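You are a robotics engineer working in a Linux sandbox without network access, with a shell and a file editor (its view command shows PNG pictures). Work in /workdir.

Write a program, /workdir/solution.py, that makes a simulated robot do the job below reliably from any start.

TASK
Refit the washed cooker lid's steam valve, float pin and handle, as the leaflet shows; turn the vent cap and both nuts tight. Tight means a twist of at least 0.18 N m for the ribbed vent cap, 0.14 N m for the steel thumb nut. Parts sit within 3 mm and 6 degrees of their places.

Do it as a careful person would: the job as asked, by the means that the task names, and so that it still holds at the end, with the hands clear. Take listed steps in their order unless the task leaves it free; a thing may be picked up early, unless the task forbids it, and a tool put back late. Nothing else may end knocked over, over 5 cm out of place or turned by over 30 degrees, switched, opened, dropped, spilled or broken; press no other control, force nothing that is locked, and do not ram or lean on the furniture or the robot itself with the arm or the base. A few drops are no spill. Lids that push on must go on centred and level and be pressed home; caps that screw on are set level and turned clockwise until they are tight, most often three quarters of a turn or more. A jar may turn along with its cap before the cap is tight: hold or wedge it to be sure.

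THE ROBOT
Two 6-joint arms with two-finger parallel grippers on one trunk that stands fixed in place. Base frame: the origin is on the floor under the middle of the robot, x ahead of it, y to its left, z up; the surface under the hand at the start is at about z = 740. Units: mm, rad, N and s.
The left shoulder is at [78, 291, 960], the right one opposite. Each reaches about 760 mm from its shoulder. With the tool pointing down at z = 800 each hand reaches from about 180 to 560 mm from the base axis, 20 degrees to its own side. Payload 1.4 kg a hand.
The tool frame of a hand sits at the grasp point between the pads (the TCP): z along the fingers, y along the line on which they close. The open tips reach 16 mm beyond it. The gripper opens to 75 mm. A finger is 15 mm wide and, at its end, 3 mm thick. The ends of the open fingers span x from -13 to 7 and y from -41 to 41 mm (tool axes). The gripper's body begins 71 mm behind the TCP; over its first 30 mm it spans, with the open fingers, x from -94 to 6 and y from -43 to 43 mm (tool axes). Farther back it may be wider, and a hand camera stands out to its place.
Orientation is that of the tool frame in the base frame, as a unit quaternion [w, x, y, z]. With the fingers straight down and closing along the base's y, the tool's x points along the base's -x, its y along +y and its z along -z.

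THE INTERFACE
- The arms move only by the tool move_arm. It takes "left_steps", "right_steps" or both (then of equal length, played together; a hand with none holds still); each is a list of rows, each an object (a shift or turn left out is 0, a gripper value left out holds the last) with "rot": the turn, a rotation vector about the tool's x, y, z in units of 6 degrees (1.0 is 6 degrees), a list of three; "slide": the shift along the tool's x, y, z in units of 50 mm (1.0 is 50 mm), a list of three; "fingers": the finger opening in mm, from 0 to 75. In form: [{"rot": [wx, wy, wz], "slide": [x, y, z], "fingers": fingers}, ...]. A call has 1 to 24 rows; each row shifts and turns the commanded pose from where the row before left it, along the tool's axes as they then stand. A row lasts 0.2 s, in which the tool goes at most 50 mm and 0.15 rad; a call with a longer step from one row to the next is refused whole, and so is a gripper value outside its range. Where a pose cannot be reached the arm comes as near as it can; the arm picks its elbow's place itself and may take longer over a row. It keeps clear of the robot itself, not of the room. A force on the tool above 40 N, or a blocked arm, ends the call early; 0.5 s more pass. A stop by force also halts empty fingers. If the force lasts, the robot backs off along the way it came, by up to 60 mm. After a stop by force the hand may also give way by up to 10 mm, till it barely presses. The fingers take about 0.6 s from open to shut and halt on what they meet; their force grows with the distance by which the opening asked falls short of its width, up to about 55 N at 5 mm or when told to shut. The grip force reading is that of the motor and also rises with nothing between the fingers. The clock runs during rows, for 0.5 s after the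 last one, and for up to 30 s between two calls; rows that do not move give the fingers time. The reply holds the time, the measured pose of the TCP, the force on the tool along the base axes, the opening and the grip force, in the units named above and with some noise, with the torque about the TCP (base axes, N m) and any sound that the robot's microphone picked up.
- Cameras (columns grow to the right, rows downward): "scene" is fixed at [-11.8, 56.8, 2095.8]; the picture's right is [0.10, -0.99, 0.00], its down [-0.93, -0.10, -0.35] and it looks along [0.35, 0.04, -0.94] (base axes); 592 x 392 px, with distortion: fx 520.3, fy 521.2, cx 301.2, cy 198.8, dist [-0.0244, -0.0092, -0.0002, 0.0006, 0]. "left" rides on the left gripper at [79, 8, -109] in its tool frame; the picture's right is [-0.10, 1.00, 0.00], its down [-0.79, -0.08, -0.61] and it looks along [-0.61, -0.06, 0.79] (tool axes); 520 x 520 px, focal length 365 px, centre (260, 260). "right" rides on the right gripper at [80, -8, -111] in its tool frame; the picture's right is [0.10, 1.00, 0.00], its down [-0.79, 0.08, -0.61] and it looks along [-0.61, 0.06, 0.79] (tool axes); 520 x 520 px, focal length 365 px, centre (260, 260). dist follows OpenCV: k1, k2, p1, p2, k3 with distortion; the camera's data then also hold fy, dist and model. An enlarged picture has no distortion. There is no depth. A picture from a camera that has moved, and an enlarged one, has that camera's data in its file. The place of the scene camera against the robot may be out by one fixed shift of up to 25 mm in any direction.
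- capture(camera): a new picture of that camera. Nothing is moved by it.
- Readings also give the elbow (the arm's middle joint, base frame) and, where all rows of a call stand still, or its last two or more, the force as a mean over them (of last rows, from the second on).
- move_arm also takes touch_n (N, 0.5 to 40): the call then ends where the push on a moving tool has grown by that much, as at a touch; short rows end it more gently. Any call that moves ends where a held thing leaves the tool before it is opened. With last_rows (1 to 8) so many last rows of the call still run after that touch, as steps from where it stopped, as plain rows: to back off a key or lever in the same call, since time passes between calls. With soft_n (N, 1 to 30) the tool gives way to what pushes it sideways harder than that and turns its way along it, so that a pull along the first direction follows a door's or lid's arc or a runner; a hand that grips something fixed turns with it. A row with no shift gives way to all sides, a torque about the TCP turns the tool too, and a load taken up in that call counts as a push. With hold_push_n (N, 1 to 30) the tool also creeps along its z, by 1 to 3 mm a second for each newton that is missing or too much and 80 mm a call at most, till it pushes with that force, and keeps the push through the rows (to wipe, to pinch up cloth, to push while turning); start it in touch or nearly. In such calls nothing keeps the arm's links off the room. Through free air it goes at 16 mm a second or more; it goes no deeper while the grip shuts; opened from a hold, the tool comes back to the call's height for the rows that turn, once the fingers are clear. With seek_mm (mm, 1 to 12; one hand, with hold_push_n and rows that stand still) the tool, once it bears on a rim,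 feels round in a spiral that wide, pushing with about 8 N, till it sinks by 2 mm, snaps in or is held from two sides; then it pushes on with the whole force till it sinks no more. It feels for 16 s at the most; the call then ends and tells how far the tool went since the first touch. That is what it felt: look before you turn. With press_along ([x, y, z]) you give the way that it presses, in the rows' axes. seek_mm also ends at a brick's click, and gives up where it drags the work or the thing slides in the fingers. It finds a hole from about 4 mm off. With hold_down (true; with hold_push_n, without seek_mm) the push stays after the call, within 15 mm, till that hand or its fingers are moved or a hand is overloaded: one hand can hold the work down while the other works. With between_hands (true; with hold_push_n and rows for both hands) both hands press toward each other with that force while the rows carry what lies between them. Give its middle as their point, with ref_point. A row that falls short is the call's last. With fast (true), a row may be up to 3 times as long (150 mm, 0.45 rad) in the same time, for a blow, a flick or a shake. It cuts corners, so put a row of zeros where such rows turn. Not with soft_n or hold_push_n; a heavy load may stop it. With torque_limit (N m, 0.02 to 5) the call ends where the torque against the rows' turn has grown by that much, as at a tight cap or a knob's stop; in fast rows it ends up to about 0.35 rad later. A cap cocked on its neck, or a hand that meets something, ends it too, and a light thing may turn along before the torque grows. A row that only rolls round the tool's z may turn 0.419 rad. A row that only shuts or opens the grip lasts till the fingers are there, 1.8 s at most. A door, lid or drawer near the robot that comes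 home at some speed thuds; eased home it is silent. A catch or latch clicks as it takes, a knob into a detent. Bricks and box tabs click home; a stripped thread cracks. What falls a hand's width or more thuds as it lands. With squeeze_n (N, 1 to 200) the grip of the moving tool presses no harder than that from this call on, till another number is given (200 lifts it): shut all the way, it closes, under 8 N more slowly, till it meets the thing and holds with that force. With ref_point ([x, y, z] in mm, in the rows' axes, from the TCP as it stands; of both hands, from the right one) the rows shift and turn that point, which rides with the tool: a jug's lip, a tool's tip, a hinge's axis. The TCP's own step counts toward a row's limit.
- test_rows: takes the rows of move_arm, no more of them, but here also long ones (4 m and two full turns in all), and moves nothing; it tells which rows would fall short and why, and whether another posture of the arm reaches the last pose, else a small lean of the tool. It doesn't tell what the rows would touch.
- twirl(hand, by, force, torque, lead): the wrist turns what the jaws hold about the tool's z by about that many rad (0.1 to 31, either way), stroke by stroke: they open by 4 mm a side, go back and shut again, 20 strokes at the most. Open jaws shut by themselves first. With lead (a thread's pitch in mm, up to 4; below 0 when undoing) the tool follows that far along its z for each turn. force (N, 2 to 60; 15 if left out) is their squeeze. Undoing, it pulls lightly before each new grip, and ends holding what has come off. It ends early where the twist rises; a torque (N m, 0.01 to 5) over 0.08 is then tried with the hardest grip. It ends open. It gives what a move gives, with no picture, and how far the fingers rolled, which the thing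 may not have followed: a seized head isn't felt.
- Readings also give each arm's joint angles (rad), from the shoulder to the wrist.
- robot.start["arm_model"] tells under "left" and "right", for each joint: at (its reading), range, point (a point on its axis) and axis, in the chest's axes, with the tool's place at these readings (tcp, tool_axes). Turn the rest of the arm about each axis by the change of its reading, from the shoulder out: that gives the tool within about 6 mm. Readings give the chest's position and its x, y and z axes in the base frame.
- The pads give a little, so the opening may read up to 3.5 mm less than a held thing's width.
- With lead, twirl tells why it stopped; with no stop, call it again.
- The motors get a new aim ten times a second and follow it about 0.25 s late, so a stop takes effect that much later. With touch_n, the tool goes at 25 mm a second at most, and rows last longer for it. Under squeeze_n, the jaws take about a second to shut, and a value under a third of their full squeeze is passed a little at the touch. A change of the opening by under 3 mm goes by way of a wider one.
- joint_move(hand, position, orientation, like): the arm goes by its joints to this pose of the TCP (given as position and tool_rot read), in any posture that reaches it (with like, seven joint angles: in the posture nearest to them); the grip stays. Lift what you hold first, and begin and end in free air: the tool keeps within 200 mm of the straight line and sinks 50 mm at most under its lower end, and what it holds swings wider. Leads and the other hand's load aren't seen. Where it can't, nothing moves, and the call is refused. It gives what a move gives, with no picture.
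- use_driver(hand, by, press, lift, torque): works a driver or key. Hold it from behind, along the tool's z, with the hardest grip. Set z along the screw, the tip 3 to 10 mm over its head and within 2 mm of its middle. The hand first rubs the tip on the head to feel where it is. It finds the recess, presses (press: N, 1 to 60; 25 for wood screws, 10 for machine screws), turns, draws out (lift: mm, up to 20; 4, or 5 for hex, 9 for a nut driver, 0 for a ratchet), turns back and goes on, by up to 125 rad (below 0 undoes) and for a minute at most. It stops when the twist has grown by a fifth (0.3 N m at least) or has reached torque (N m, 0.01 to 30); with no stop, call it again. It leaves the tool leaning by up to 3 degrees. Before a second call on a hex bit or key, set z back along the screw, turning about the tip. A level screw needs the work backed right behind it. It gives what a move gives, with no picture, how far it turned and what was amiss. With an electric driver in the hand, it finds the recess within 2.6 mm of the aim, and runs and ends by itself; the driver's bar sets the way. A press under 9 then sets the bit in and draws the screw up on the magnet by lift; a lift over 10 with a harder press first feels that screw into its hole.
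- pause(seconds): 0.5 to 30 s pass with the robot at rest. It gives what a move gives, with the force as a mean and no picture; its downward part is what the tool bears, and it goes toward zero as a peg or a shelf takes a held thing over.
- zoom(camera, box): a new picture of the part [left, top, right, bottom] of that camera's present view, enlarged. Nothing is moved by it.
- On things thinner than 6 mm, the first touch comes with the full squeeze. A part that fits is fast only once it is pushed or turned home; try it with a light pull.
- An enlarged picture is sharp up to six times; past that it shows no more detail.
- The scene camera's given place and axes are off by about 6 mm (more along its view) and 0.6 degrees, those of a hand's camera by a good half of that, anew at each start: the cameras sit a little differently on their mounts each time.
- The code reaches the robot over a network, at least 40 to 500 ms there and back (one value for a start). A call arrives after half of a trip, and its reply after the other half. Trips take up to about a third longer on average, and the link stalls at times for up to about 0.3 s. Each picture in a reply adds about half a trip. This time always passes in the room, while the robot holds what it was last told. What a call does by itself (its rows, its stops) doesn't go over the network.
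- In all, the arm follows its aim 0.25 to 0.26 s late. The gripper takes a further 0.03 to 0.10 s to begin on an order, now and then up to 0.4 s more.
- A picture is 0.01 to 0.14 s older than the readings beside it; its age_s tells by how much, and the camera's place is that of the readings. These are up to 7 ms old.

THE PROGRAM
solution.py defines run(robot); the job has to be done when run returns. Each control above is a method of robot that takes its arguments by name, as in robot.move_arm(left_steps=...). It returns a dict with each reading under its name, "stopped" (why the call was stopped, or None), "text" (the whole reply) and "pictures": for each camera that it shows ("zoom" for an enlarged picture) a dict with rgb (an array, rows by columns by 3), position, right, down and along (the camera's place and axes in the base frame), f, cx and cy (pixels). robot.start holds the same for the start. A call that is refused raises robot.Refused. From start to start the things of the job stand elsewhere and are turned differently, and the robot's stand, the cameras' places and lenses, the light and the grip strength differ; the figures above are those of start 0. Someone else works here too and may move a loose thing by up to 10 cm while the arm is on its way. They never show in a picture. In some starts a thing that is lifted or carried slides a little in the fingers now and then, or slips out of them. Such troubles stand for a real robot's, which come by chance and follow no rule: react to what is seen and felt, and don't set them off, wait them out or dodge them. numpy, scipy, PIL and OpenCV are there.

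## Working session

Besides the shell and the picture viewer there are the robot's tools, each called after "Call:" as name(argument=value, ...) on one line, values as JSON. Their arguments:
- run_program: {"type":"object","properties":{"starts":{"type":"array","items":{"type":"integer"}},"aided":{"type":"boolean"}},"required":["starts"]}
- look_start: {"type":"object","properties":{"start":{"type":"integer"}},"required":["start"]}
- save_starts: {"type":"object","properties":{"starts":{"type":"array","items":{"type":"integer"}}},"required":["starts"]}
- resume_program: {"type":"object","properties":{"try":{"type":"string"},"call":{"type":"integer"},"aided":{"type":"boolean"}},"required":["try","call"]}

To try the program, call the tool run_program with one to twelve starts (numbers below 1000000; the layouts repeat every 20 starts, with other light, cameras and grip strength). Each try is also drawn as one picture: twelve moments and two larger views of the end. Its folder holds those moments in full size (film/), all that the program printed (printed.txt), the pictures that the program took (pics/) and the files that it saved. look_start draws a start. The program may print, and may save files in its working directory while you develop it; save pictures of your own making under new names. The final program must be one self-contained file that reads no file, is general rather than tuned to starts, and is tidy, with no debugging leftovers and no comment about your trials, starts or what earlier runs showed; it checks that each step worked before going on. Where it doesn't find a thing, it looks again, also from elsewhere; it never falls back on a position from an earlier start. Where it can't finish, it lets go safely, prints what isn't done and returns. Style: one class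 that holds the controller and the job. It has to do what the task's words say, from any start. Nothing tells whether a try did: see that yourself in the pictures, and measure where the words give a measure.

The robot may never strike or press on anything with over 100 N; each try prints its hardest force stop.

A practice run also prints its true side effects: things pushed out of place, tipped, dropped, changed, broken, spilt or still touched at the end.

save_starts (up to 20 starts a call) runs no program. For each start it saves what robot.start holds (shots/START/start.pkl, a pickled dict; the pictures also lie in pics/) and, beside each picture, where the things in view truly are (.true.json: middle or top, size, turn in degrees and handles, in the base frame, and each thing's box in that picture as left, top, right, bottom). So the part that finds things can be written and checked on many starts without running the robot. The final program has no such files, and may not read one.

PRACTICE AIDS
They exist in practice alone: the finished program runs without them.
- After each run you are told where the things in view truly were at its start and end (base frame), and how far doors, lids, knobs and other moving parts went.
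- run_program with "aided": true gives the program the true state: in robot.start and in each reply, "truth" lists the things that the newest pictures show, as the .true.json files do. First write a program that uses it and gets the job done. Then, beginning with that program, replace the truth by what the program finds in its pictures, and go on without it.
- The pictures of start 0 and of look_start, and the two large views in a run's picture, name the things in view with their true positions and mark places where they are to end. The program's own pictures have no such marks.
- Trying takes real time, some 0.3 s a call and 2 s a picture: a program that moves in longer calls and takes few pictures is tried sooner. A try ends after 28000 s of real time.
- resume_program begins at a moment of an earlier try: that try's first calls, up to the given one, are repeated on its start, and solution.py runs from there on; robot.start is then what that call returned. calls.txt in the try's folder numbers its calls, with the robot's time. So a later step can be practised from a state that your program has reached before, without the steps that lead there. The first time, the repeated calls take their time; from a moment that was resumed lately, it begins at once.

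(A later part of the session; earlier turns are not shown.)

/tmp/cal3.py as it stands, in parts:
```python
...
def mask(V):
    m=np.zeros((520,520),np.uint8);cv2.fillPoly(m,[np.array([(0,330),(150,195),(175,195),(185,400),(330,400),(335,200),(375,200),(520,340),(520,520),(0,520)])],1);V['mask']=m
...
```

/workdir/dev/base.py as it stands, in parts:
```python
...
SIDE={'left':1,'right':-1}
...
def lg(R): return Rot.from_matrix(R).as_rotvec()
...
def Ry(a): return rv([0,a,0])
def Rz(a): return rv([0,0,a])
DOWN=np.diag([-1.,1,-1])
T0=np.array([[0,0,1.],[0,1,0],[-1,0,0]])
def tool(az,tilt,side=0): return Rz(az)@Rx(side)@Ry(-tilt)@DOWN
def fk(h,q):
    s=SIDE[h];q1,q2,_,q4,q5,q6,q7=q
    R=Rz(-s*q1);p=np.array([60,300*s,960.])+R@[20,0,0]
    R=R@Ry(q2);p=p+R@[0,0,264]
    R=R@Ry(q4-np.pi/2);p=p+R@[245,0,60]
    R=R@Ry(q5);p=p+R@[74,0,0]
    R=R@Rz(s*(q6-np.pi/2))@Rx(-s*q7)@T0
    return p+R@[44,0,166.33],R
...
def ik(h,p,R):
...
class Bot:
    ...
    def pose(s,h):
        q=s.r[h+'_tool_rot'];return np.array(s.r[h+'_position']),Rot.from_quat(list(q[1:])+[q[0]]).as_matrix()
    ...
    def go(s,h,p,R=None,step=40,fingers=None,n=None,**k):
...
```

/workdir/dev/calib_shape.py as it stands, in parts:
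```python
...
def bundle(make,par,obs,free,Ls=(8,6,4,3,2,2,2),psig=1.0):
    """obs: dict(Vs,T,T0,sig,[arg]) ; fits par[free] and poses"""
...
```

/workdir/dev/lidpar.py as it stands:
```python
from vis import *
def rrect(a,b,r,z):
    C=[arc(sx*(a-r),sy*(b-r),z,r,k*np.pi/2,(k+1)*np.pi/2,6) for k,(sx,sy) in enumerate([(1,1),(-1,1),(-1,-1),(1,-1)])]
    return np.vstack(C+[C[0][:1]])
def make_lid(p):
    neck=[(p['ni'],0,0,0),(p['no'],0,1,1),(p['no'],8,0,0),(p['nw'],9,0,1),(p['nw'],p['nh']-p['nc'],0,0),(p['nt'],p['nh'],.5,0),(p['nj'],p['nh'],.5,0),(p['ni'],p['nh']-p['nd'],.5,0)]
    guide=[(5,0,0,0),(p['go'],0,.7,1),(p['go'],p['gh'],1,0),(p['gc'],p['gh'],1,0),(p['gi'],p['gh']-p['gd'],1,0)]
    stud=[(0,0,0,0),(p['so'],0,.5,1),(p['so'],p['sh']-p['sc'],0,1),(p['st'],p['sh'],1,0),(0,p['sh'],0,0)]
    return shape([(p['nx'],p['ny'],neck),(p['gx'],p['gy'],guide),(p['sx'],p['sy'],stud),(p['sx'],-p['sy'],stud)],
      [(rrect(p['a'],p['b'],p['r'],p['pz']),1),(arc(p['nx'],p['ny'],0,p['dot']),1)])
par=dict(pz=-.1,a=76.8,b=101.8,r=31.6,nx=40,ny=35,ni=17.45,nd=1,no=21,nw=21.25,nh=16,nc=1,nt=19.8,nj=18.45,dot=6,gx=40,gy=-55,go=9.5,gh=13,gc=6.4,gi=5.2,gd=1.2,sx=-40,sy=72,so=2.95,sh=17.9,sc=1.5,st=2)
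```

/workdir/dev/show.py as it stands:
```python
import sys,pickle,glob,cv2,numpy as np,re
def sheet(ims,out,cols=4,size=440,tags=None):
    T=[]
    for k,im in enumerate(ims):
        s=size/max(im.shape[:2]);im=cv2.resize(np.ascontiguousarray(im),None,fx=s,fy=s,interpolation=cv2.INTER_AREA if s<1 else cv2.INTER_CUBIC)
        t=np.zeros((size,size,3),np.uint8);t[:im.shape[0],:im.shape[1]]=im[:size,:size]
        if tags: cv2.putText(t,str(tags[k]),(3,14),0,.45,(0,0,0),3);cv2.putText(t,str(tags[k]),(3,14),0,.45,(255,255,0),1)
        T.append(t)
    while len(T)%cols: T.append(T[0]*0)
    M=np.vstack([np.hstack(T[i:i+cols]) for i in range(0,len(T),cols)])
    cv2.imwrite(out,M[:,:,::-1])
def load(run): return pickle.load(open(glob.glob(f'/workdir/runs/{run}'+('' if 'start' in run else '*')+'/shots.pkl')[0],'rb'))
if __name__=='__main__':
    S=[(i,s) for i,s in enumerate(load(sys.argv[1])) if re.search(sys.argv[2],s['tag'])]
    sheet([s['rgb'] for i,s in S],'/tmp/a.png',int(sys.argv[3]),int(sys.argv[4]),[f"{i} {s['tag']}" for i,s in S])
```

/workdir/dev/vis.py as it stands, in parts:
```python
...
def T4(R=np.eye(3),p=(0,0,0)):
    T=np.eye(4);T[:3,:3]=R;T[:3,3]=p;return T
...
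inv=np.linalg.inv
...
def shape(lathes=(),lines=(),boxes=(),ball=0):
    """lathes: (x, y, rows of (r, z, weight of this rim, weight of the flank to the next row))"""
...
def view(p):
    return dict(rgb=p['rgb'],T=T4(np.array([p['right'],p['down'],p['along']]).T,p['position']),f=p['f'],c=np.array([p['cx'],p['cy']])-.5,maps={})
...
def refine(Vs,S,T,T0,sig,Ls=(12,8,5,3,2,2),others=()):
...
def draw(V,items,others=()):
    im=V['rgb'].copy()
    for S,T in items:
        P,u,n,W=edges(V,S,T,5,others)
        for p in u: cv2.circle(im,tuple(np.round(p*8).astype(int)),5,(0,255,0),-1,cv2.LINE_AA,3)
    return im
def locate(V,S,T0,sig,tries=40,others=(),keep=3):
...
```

```bash
cd /tmp; cat > /tmp/cal7.py <<'EOF'
from cal3 import *
h='right';T0=T4(p=[515,67,777.5]);T=T0
for s in load('007'):
    V=view(s);mask(V)
    r=locate(V,M,T,np.array([.06]*3+[20]*3),60);r=refine([V],M,r['T'],T0,np.array([.2]*3+[50]*3),(3,2,2));T=r['T']
    q=np.array(s['read'][h+'_joint angles']);Tt=T4(*fk(h,q)[::-1]);E=T0@inv(r['T']);Tr=E@Tt
    print(s['tag'],'%.2f'%r['score'],np.delete(q,2),Tt[:3,3],Tt[:3,3]-s['read'][h+'_position'],'dp',(Tr[:3,3]-Tt[:3,3]).round(1),np.degrees(Rz(SIDE[h]*q[0])@lg(E[:3,:3])).round(1),s['read'][h+'_contact_force'])
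EOF
python3 cal7.py
```

```text
a 0.27 [ 0.59  0.92  0.53  1.29  1.36 -0.45] [485.85   2.94 970.67] [0.05 0.14 0.37] dp [-14.1   6.3 -67.8] [-1.8  1.5 -3. ] [-7.3, -5.4, -3.5]
a 0.81 [ 0.59  0.9   0.56  1.28  1.36 -0.45] [485.     1.23 971.66] [ 0.3  -0.67 -0.04] dp [ -7.7 -21.1  -8.5] [ 1.7  6.8 -3. ] [-6.7, -5.0, -2.5]
a 0.81 [ 0.59  0.9   0.56  1.28  1.36 -0.45] [484.78   2.33 972.54] [-0.12  0.23  0.34] dp [ -7.3 -21.   -8.4] [ 1.7  6.8 -3. ] [-7.7, -4.7, -3.7]
a 0.81 [ 0.59  0.9   0.56  1.28  1.36 -0.45] [484.78   2.33 972.54] [-0.22  0.13  0.34] dp [ -7.4 -20.9  -8.3] [ 1.7  6.9 -3. ] [-6.9, -5.2, -3.0]
b 0.81 [ 0.59  0.85  0.79  1.12  1.36 -0.46] [484.08   0.52 940.69] [ 0.18 -0.18  0.69] dp [ -0.  -15.8   2.2] [ 1.7  5.1 -2.9] [5.1, 4.2, 1.8]
c 0.81 [ 0.59  0.85  0.79  1.12  1.36 -0.46] [484.04   0.5  939.69] [ 0.24 -0.4  -0.01] dp [ -4.2 -18.3  -6. ] [ 1.7  7.  -3. ] [4.7, 2.6, 2.3]
b 0.80 [ 0.58  0.84  0.95  0.98  1.36 -0.46] [482.61  -1.12 902.17] [-0.09 -0.32 -0.13] dp [ -3.5 -17.3  -5.1] [ 1.8  7.2 -3. ] [2.1, 2.1, 2.6]
c 0.80 [ 0.59  0.84  0.95  0.98  1.36 -0.46] [482.7   -0.44 902.77] [0.2  0.06 0.07] dp [ -3.4 -17.3  -5.3] [ 1.8  7.2 -3. ] [2.8, 1.6, -0.3]
b 0.82 [ 0.59  0.92  0.54  1.29  1.36 -0.46] [486.87   2.33 972.02] [ 0.37 -0.37 -0.18] dp [-12.4 -23.8 -20.9] [ 1.7  9.9 -3. ] [-7.4, -4.7, -2.4]
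c 0.81 [ 0.59  0.91  0.54  1.29  1.36 -0.46] [486.18   1.88 973.33] [ 0.18 -0.22  0.43] dp [ -8.1 -21.   -9. ] [ 1.7  6.8 -2.9] [-6.3, -4.1, -3.7]
b 0.80 [ 0.63  0.69  0.96  1.12  1.37 -0.42] [442.93  -1.04 965.  ] [ 0.03 -0.44 -0.3 ] dp [ 10.1 -11.1  19.1] [ 1.7  1.8 -2.9] [7.0, 4.7, 3.3]
c 0.81 [ 0.63  0.69  0.96  1.12  1.37 -0.42] [444.25   1.13 967.05] [-0.05  0.33  0.55] dp [ -1.5 -19.   -4.9] [ 1.8  7.  -3. ] [4.9, 3.4, 2.5]
b 0.84 [ 0.69  0.52  1.23  1.    1.39 -0.37] [403.93   0.19 967.2 ] [-0.17  0.49  0.2 ] dp [ -0.2 -20.2  -4.8] [ 1.9  6.7 -3. ] [2.9, 2.2, 1.4]
c 0.84 [ 0.68  0.52  1.23  1.    1.39 -0.37] [404.43  -0.36 966.34] [ 0.43  0.04 -0.46] dp [ -0.3 -20.3  -4.8] [ 1.9  6.8 -3. ] [1.8, 1.3, 1.1]
b 0.82 [ 0.59  0.91  0.54  1.29  1.36 -0.46] [485.95   3.37 971.99] [ 0.35  0.07 -0.61] dp [-18.7 -25.3 -32. ] [ 1.8 12.3 -2.9] [-8.4, -4.1, -3.3]
c 0.81 [ 0.59  0.9   0.55  1.29  1.36 -0.46] [484.25   2.24 976.79] [-0.05 -0.46  0.19] dp [ -8.9 -19.3  -8.7] [ 1.7  6.8 -2.7] [-8.4, -5.0, -3.0]
```

```bash
cd /workdir
cat > dev/partpar.py <<'EOF'
from vis import *
def ring(p): return shape([(0,0,[(p['i'],p['c'],0,0),(p['j'],0,0,0),(p['o'],0,1,1),(p['o'],p['h'],1,0),(p['j'],p['h'],.7,0),(p['i'],p['h']-p['c'],.7,0),(p['i'],p['c'],.5,0)])])
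def body(p): return shape([(0,0,[(0,0,0,0),(p['b'],0,.5,.5),(p['o'],p['c'],.5,1),(p['o'],p['h']-.3,0,0),(p['t'],p['h'],1,0),(p['i'],p['h'],1,0),(p['i'],3,0,0),(p['u'],3,0,.5),(p['u'],p['k'],1,0),(p['v'],p['k'],.5,0),(p['w'],p['k']-p['d'],1,0),(p['w'],3,0,0),(0,3,0,0)])])
def pin(p): return shape([(0,0,[(0,0,0,0),(p['b'],0,.5,1),(p['s'],p['c'],.5,1),(p['s'],p['k'],0,0),(p['o'],p['k'],1,1),(p['o'],p['h']-p['d'],.7,1),(p['t'],p['h'],.7,0),(0,p['h'],0,0)])])
def cap(p): return shape([(0,0,[(0,0,0,0),(p['o'],0,1,1),(p['o'],p['k'],0,0),(p['u'],p['m'],.7,1),(p['t'],p['h'],1,0),(0,p['h'],0,0)])])
def nut(p): return shape([(0,0,[(p['i'],0,.5,0),(p['s'],0,.7,1),(p['s'],p['k'],0,0),(p['o'],p['k'],1,1),(p['o'],p['h'],1,0),(p['i'],p['h'],2,0)])])
def box_lines(lo,hi):
    c=[lo,hi];L=[]
    for a in range(3):
        for i in(0,1):
            for j in(0,1):
                A=np.zeros((2,3));A[:,a]=lo[a],hi[a];A[:,(a+1)%3]=c[i][(a+1)%3];A[:,(a+2)%3]=c[j][(a+2)%3];L.append(A)
    return L
def handle(p):
    e=p['e'];L=[];B=[((-p['a'],-p['w'],p['k']),(p['a'],p['w'],p['h']))];la=[]
    for s in(1,-1):
        la.append((s*e,0,[(p['i'],0,.5,0),(p['o'],0,1,1),(p['o'],p['t'],1,0),(p['i'],p['t'],2,0)]))
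        xs=sorted([s*p['b'],s*p['a']]);B.append(((xs[0],-p['w'],0),(xs[1],p['w'],p['h'])))
        xs=sorted([s*p['b'],s*(e-5)]);B.append(((xs[0],-p['v'],0),(xs[1],p['v'],p['u'])))
        for t in(1,-1):
            L+=[([(0,t*p['w'],p['h']),(s*p['a'],t*p['w'],p['h']),(s*p['a'],t*p['w'],p['u'])],1),([(0,t*p['w'],p['k']),(s*p['b'],t*p['w'],p['k']),(s*p['b'],t*p['w'],p['u'])],1)]
            L+=[([(s*p['a'],t*p['v'],p['u']),(s*(e-9),t*p['v'],p['u'])],1),([(s*p['b'],t*p['v'],0),(s*(e-9),t*p['v'],0)],1)]
        L+=[([(s*p['a'],-p['w'],p['h']),(s*p['a'],p['w'],p['h'])],1),([(s*p['b'],-p['v'],0),(s*p['b'],p['v'],0)],1)]
    return shape(la,L,B)
P=dict(ring=dict(i=21.7,j=22.7,c=1,o=27.5,h=8),body=dict(b=16,c=1.2,o=17,h=28,t=16.8,i=15,u=8.5,k=24,v=6.3,w=4.3,d=2),
 pin=dict(b=4,s=4.5,c=.8,k=12,o=8,h=23,d=1.3,t=6.7),cap=dict(o=25.6,k=35,u=25.6,m=37,t=24,h=39),nut=dict(i=3.2,s=6.5,k=5,o=10.6,h=15),
 handle=dict(e=72,i=3.75,o=11.7,t=6,a=42,b=34,w=7,k=31,h=40,v=8,u=5))
MAKE=dict(ring=ring,body=body,pin=pin,cap=cap,nut=nut,handle=handle)
EOF
cat > /tmp/parts.py <<'EOF'
import sys;sys.path.insert(0,'/workdir/dev')
from base import *
from show import *
from calib_shape import *
from partpar import *
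S=load('005');ims=[]
for n,foot,ks,fix in[('ring',(497,163,752),(11,13,1),'o'),('body',(564,276,752),(15,17,2),'o'),('pin',(425,253,752),(23,25,4),'o'),('cap',(369,215,740),(27,29,6),'h'),('nut',(347,-40,740),(53,55,7),'h'),('handle',(375,-257,748),(57,59,5),'e')]:
    obs=[];M=MAKE[n](P[n]);T0=T4(p=foot);sig=np.array([.04,.04,.01,10,10,10])
    if n=='handle': T0[:3,:3]=Rz(np.radians(-14))@Ry(-.1);sig[2]=.03
    for k in ks:
        V=view(S[k]);r=locate(V,M,T0,sig,60);obs.append(dict(Vs=[V],T=r['T'],T0=T0,sig=sig))
    print(n,end=' ');p=bundle(MAKE[n],P[n],obs,[k for k in P[n] if k!=fix],Ls=(14,12,10,8,6,6,4,3,2,2,2),psig=.7)
    ims+=[draw(o['Vs'][0],[(MAKE[n](p),o['T'])]) for o in obs[:2]]
sheet(ims,'/tmp/a.png',4,470)
EOF
python3 /tmp/parts.py
```

```text
ring i=21.79(0.02) j=22.78(0.02) c=1.01(0.02) h=7.99(0.03) score [0.93 0.94 0.79]
body b=16.81(0.05) c=0.23(0.08) h=27.66(0.07) t=17.00(0.03) i=14.84(0.03) u=8.63(0.03) k=22.86(0.09) v=6.55(0.08) w=4.02(0.09) d=1.92(0.11) score [0.72 0.67 0.82]
pin b=4.05(0.10) s=4.45(0.02) c=1.38(0.12) k=12.20(0.11) h=23.22(0.12) d=1.60(0.03) t=6.60(0.03) score [0.71 0.71 0.77]
cap o=25.52(0.04) k=35.00(0.70) u=25.18(0.05) m=37.61(0.04) t=23.67(0.05) score [0.74 0.77 0.83]
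nut i=3.20(0.02) s=6.74(0.05) k=5.39(0.04) o=10.62(0.03) score [0.51 0.74 0.82]
handle i=3.58(0.04) o=12.04(0.04) t=6.23(0.11) a=39.60(0.06) b=30.20(0.07) w=8.07(0.04) k=29.41(0.19) h=38.26(0.18) v=8.80(0.04) u=5.36(0.13) score [0.73 0.84 0.78]
```

View /tmp/a.png

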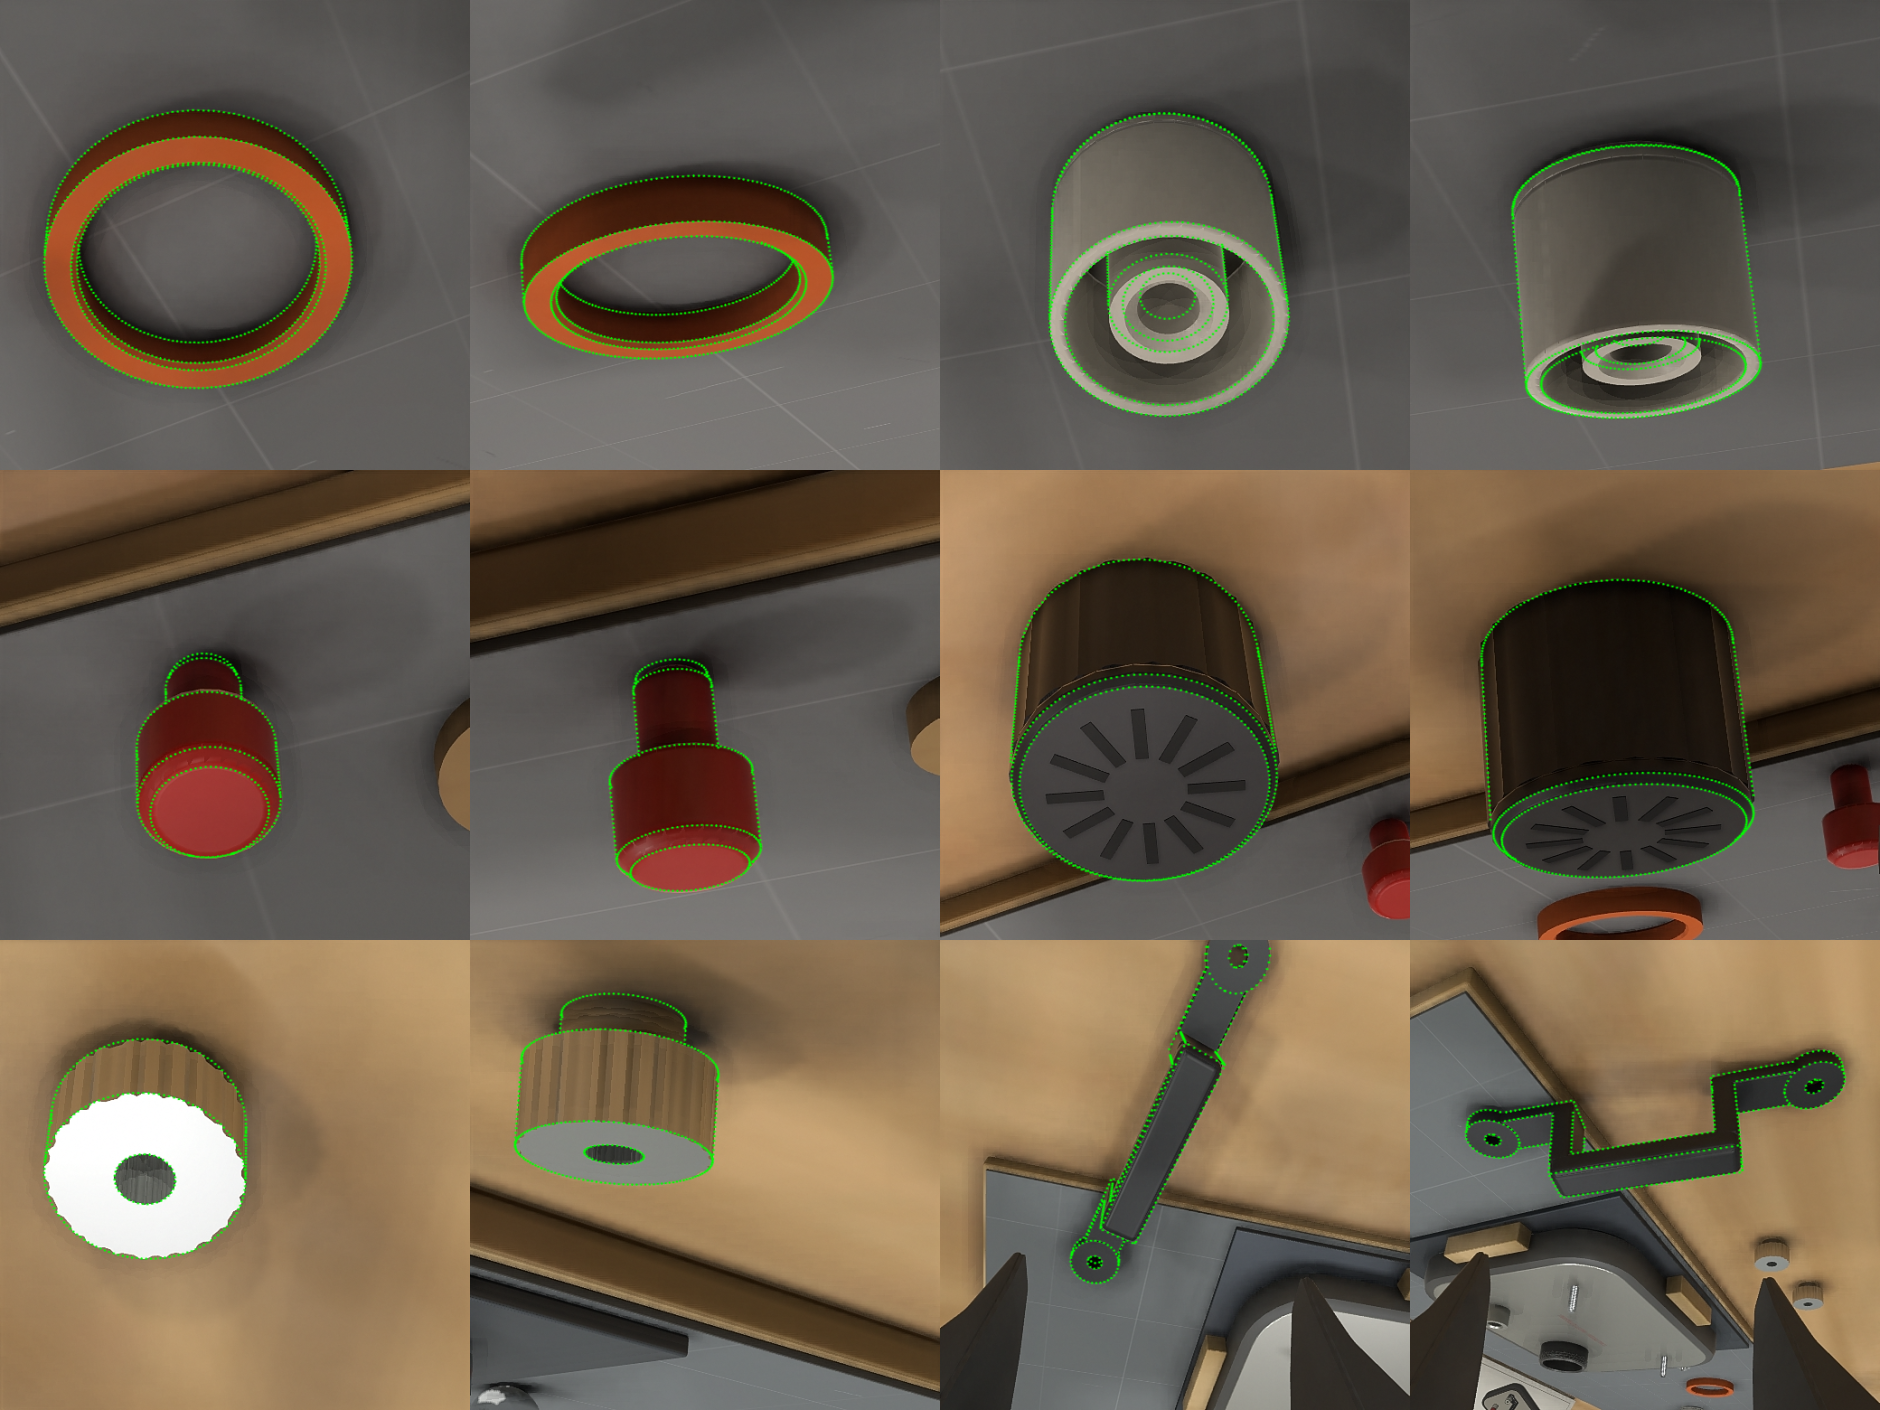

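```bash
cd /workdir; cat > solution.py <<'EOF'
import sys;sys.path.insert(0,'/workdir/dev')
from base import *
def run(robot):
    b=Bot(robot);h='left';rng=np.random.default_rng(0)
    b.go('right',[280,-400,960],DOWN)
    R=tool(-.45,.62);p=np.array([550,50,850.])
    b.go(h,p,R);D=[]
    def rec(tag):
        q=b.r[h+'_joint angles'];c=ik(h,*b.cmd[h])
        D.append((tag,b.cmd[h][0].copy(),np.array(b.r[h+'_position']),np.array(q),c,b.r[h+'_contact_force'],b.r['clock']))
    def mv(pp,n=1,z=0,tag='',**k):
        rows=b.rows(h,pp,R,n=n)+[{}]*z
        b.r=robot.move_arm(left_steps=rows,**k);b.cmd[h]=(np.array(pp),R);rec(tag)
    for i in range(8): mv(p+[0,0,.02*(i%2)],1,0,'tiny1')
    for i in range(6): mv(p+[0,0,.1*(i%2)],8,0,'tiny8')
    for i in range(4): b.r=robot.pause(seconds=1);rec('pause')
    for i in range(8): mv(p+[0,0,-8*((i+1)%2)],2,2,'z8_2')
    for i in range(8): mv(p+[0,0,-8*((i+1)%2)],10,2,'z8_10')
    for i in range(8): mv(p+[0,0,-40*((i+1)%2)],4,2,'z40_4')
    for k in range(5):
        g=p+rng.normal(size=3)*10;c=g.copy()
        for i in range(6):
            mv(c,2,2,'loop%d'%k);D[-1]=(D[-1][0],g)+D[-1][2:];c=c+.7*(g-b.pose(h)[0])
    pickle.dump(D,open('d.pkl','wb'))
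EOF
```

```text
(no output)
```

Call:
run_program(starts=[1,5])

```text
start 1: the program ran to its end; ended at 121 s after 74 calls; force stops 0; side effects: none; picture: runs/008_start1/film.png
truly, at the start (base frame, mm): orange sealing ring middle [598.0, 134.0, 756.0], turned -119.0 degrees; steam valve body middle [354.0, 288.0, 754.0], turned 135.0 degrees; steel valve ball middle [357.0, 378.0, 748.0], turned 177.0 degrees; red float pin middle [392.0, 236.0, 751.0], turned 0.0 degrees; bow handle middle [510.0, -198.0, 772.0], turned 0.0 degrees; ribbed vent cap middle [614.0, 318.0, 771.0], turned -139.0 degrees; steel thumb nut middle [388.0, -223.0, 747.0], turned -8.0 degrees; steel thumb nut middle [589.0, -255.0, 759.0], turned -141.0 degrees; spare cooker lid middle [515.0, -33.0, 776.0], turned -90.0 degrees; grey work board middle [560.0, 97.0, 755.0], turned -90.0 degrees
truly, at the end (base frame, mm): orange sealing ring middle [598.0, 134.0, 756.0], turned -119.0 degrees; steam valve body middle [354.0, 288.0, 754.0], turned 135.0 degrees; steel valve ball middle [357.0, 378.0, 748.0], turned 177.0 degrees; red float pin middle [392.0, 236.0, 751.0], turned 0.0 degrees; bow handle middle [510.0, -198.0, 772.0], turned 0.0 degrees; steel thumb nut middle [388.0, -223.0, 747.0], turned -8.0 degrees; steel thumb nut middle [589.0, -255.0, 759.0], turned -141.0 degrees; spare cooker lid middle [515.0, -33.0, 776.0], turned -90.0 degrees; grey work board middle [560.0, 97.0, 755.0], turned -90.0 degrees; lid leaflet middle [827.0, 110.0, 873.0], turned -89.0 degrees

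start 5: the program ran to its end; ended at 128 s after 74 calls; force stops 0; side effects: none; picture: runs/008_start5/film.png
truly, at the start (base frame, mm): orange sealing ring middle [414.0, 282.0, 756.0], turned 77.0 degrees; steam valve body middle [551.0, 388.0, 766.0], turned 128.0 degrees; steel valve ball middle [628.0, 171.0, 760.0], turned -109.0 degrees; red float pin middle [544.0, 185.0, 763.0], turned 166.0 degrees; bow handle middle [352.0, -161.0, 760.0], turned -105.0 degrees; ribbed vent cap middle [461.0, 537.0, 769.0], turned -159.0 degrees; steel thumb nut middle [520.0, -223.0, 759.0], turned -143.0 degrees; steel thumb nut middle [432.0, -261.0, 747.0], turned 39.0 degrees; spare cooker lid middle [515.0, 17.0, 776.0], turned -90.0 degrees; grey work board middle [560.0, 147.0, 755.0], turned -90.0 degrees
truly, at the end (base frame, mm): orange sealing ring middle [414.0, 282.0, 756.0], turned 77.0 degrees; steam valve body middle [551.0, 388.0, 766.0], turned 128.0 degrees; steel valve ball middle [628.0, 171.0, 760.0], turned -109.0 degrees; bow handle middle [352.0, -161.0, 760.0], turned -105.0 degrees; ribbed vent cap middle [461.0, 537.0, 769.0], turned -159.0 degrees; steel thumb nut middle [520.0, -223.0, 759.0], turned -143.0 degrees; steel thumb nut middle [432.0, -261.0, 747.0], turned 39.0 degrees; spare cooker lid middle [515.0, 17.0, 776.0], turned -90.0 degrees; grey work board middle [560.0, 147.0, 755.0], turned -90.0 degrees; lid leaflet middle [827.0, 167.0, 873.0], turned -89.0 degrees
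```

```bash
cd /workdir; python3 - <<'EOF'
import pickle,numpy as np
np.set_printoptions(precision=1,suppress=True,linewidth=200)
A=pickle.load(open('runs/008_start1/d.pkl','rb'));B=pickle.load(open('runs/008_start5/d.pkl','rb'))
for a,b in zip(A,B):
    print(a[0],a[2]-a[1],np.delete(a[3]-a[4],2)*1000 if 'loop' not in a[0] else '','|',b[2]-b[1])
EOF
```

```text
tiny1 [-1.3  0.4  2.5] [ 0.5 -3.1 -7.2 17.6  3.   8.1] | [-2.   1.5  2.7]
tiny1 [-1.3  0.4  2.5] [ 0.5 -3.  -9.2 17.5  3.   8.1] | [-1.9  1.5  2.7]
tiny1 [-1.2  0.4  2.5] [ 0.5 -3.1 -9.2 17.6  3.   8.1] | [-1.9  1.5  2.7]
tiny1 [-1.2  0.4  2.6] [ 0.5 -3.  -9.2 17.5  3.   8.1] | [-1.9  1.5  2.7]
tiny1 [-1.2  0.4  2.6] [ 0.5 -3.1 -9.2 17.6  3.   8.1] | [-1.9  1.5  2.7]
tiny1 [-1.1  0.4  2.6] [ 0.5 -3.  -9.2 17.5  3.   8.1] | [-1.9  1.4  2.7]
tiny1 [-1.1  0.4  2.6] [ 0.5 -3.1 -9.2 17.6  3.   8.1] | [-1.8  1.4  2.7]
tiny1 [-1.1  0.4  2.6] [ 0.5 -3.  -9.2 17.5  3.   8.1] | [-1.8  1.4  2.7]
tiny8 [-0.9  0.3  2.8] [ 0.5 -3.1 -9.2 17.6  3.   8.1] | [-1.8  1.3  2.7]
tiny8 [-0.8  0.3  2.7] [ 0.5 -2.9 -9.1 17.3  3.   6.1] | [-1.7  1.3  2.7]
tiny8 [-0.7  0.3  2.8] [ 0.5 -3.1 -9.2 17.6  3.   6.1] | [-1.7  1.2  2.8]
tiny8 [-0.7  0.2  2.8] [ 0.5 -2.9 -9.1 17.3  3.   6.1] | [-1.6  1.2  2.7]
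tiny8 [-0.6  0.2  2.9] [  0.5  -3.1 -11.2  17.6   3.    6.1] | [-1.6  1.2  2.8]
tiny8 [-0.5  0.2  2.8] [  0.5  -2.9 -11.1  17.3   3.    6.1] | [-1.6  1.1  2.7]
pause [-0.5  0.2  2.8] [  0.5  -2.9 -11.1  17.3   3.    6.1] | [-1.6  1.1  2.7]
pause [-0.4  0.2  2.9] [  0.5  -2.9 -11.1  17.3   3.    6.1] | [-1.5  1.1  2.7]
pause [-0.4  0.2  2.9] [  0.5  -0.9 -11.1  17.3   3.    6.1] | [-1.5  1.   2.7]
pause [-0.1  0.2  2.9] [  0.5  -0.9 -11.1  17.3   3.    6.1] | [-1.5  1.   2.7]
z8_2 [ 1.4 -0.9  6. ] [  0.5  -6.7 -11.7  10.7   3.    6.1] | [-0.4  0.3  4. ]
z8_2 [-1.1  0.6 -3.5] [ 0.5  3.9  4.8 -2.4  3.   6.1] | [-0.8  0.4 -1.1]
z8_2 [0.5 0.  4. ] [ 0.5 -6.7 -2.7  5.7  3.   6.1] | [ 0.4 -0.3  3.6]
z8_2 [-2.4  1.  -5.3] [ 0.5  3.9  8.8 -3.4 -0.   1.1] | [-1.4  0.8 -3.9]
z8_2 [0.  0.2 3.1] [-1.5 -7.7  2.3  0.7 -0.   1.1] | [0.3 0.2 2.6]
z8_2 [-0.9  0.5 -2.8] [ 0.5  3.9  1.8  1.6 -0.   1.1] | [-1.5  0.8 -4.3]
z8_2 [ 0.4 -0.9  4. ] [ 1.5 -6.7 -2.7  3.7 -0.   3.1] | [0.1 0.1 3. ]
z8_2 [ 0.   0.  -1.6] [ 0.5  3.9 -2.2 -0.4 -0.   1.1] | [-1.9  1.1 -4.9]
z8_10 [-0.8 -0.3  2.1] [ 0.5 -7.7  4.3  0.7 -0.   1.1] | [-0.4  0.   2.2]
z8_10 [-0.6  0.1 -3.4] [ 0.5  3.9  4.8 -5.4 -0.   1.1] | [-0.5 -0.1 -3.1]
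z8_10 [-0.6  0.   2.2] [ 0.5 -6.7  2.3  0.7 -0.   1.1] | [-0.1  0.4  2.6]
z8_10 [-1.3  0.4 -4.1] [ 0.5  3.9  6.8 -3.4 -0.   1.1] | [-1.2  0.2 -3.9]
z8_10 [-0.3  0.6  2.2] [-1.5 -6.7  2.3  0.7 -0.   1.1] | [-0.6  0.4  2. ]
z8_10 [-0.5  0.6 -3.3] [-1.5  5.9  1.8 -2.4 -0.   1.1] | [-1.4  0.2 -4.5]
z8_10 [ 0.6 -0.4  3.8] [ 0.5 -6.7 -4.7  5.7 -0.   1.1] | [-0.2  0.   2.1]
z8_10 [-0.9  0.1 -3.3] [ 0.5  5.9 -0.2 -0.4 -0.   1.1] | [-1.1  0.5 -4. ]
z40_4 [ 0.9 -0.3  3.7] [ 0.5 -3.4 -6.9  7.5 -0.   1.1] | [ 1.2 -0.8  3.3]
z40_4 [-0.1  0.7 -5.2] [-1.5  9.9  1.8 -5.4 -2.  -0.9] | [-2.2  0.7 -6.2]
z40_4 [ 0.5 -0.6  2.5] [ 0.5 -3.4 -1.9  1.5 -0.  -0.9] | [-0.5 -0.1  3. ]
z40_4 [-1.7  1.2 -6.8] [-1.5  7.9  8.8 -9.4 -0.  -0.9] | [-0.9  0.5 -6.8]
z40_4 [-0.6 -0.1  2.8] [ 0.5 -8.4  5.1  0.5 -0.  -0.9] | [ 0.5 -0.7  3.7]
z40_4 [-1.8  1.1 -5.5] [-1.5  5.9  8.8 -5.4 -0.  -0.9] | [-1.8 -0.3 -6.7]
z40_4 [-0.3 -0.2  3.5] [ 0.5 -7.4  0.1  3.5 -0.  -0.9] | [-0.4 -0.4  2.4]
z40_4 [-1.6  1.1 -6.1] [  0.5   3.9  13.8 -10.4  -0.   -0.9] | [-0.9  1.  -6.2]
loop0 [-1.4  1.5 -5.2]  | [-1.2  1.2 -6.4]
loop0 [-0.5  0.6 -1.3]  | [-0.1  0.2 -0.8]
loop0 [ 0.5 -0.6  0.6]  | [ 0.   0.2 -0.7]
loop0 [ 0.5 -0.6  0.7]  | [ 0.  -0.5  0.4]
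loop0 [ 0.3 -0.8  0.7]  | [ 0.  -0.6  0.5]
loop0 [0.8 0.4 0.8]  | [ 0.1 -0.4  0.5]
loop1 [1.4 2.1 3. ]  | [-0.3  0.7  0.8]
loop1 [ 0.5 -0.1  2.4]  | [-0.3  0.6  0.8]
loop1 [-0.3  0.1 -1.1]  | [-0.3  0.6  0.8]
loop1 [-0.7 -0.5 -1.8]  | [-0.4  0.5  0.7]
loop1 [-0.8 -0.5 -1.8]  | [-0.7 -0.   0.1]
loop1 [ 0.7 -0.3 -0. ]  | [ 0.8 -0.9 -0.1]
loop2 [-0.3  0.7  1.6]  | [-1.9 -0.3  1.4]
loop2 [ 0.2 -0.1  2.2]  | [-1.3 -0.4  1.1]
loop2 [ 0.1 -0.5  0.2]  | [ 0.9 -0.8 -0.2]
loop2 [ 0.1 -0.5  0.2]  | [ 1.3 -0.3 -0.4]
loop2 [ 0.6 -0.8  0.2]  | [ 0.1  0.1 -2.4]
loop2 [-0.2 -0.1 -1.6]  | [ 0.1  0.1 -2.3]
loop3 [ 0.6 -0.2 -4.5]  | [-1.1  0.  -3.6]
loop3 [-0.3  0.6 -2.9]  | [-0.9  0.2 -3.2]
loop3 [-1.3  0.4 -2.4]  | [-0.5  0.3 -1. ]
loop3 [-0.  -0.2 -0.2]  | [0.3 0.  1.1]
loop3 [ 0.3 -0.2  1.7]  | [0.5 0.3 1. ]
loop3 [0.6 0.3 1.8]  | [0.5 0.3 1.1]
loop4 [ 0.1  0.9 -3. ]  | [-1.3  1.2 -4.4]
loop4 [ 0.1  0.2 -3.1]  | [-0.6  0.6 -3. ]
loop4 [-0.1  0.1  0.1]  | [-0.4 -0.2 -0.7]
loop4 [-0.1  0.1  0.2]  | [ 0.5 -0.3  0.2]
loop4 [-0.1  0.2  0.2]  | [ 0.5 -0.3  0.3]
loop4 [-0.2  0.1  0.2]  | [ 0.7 -0.1  0.7]
```

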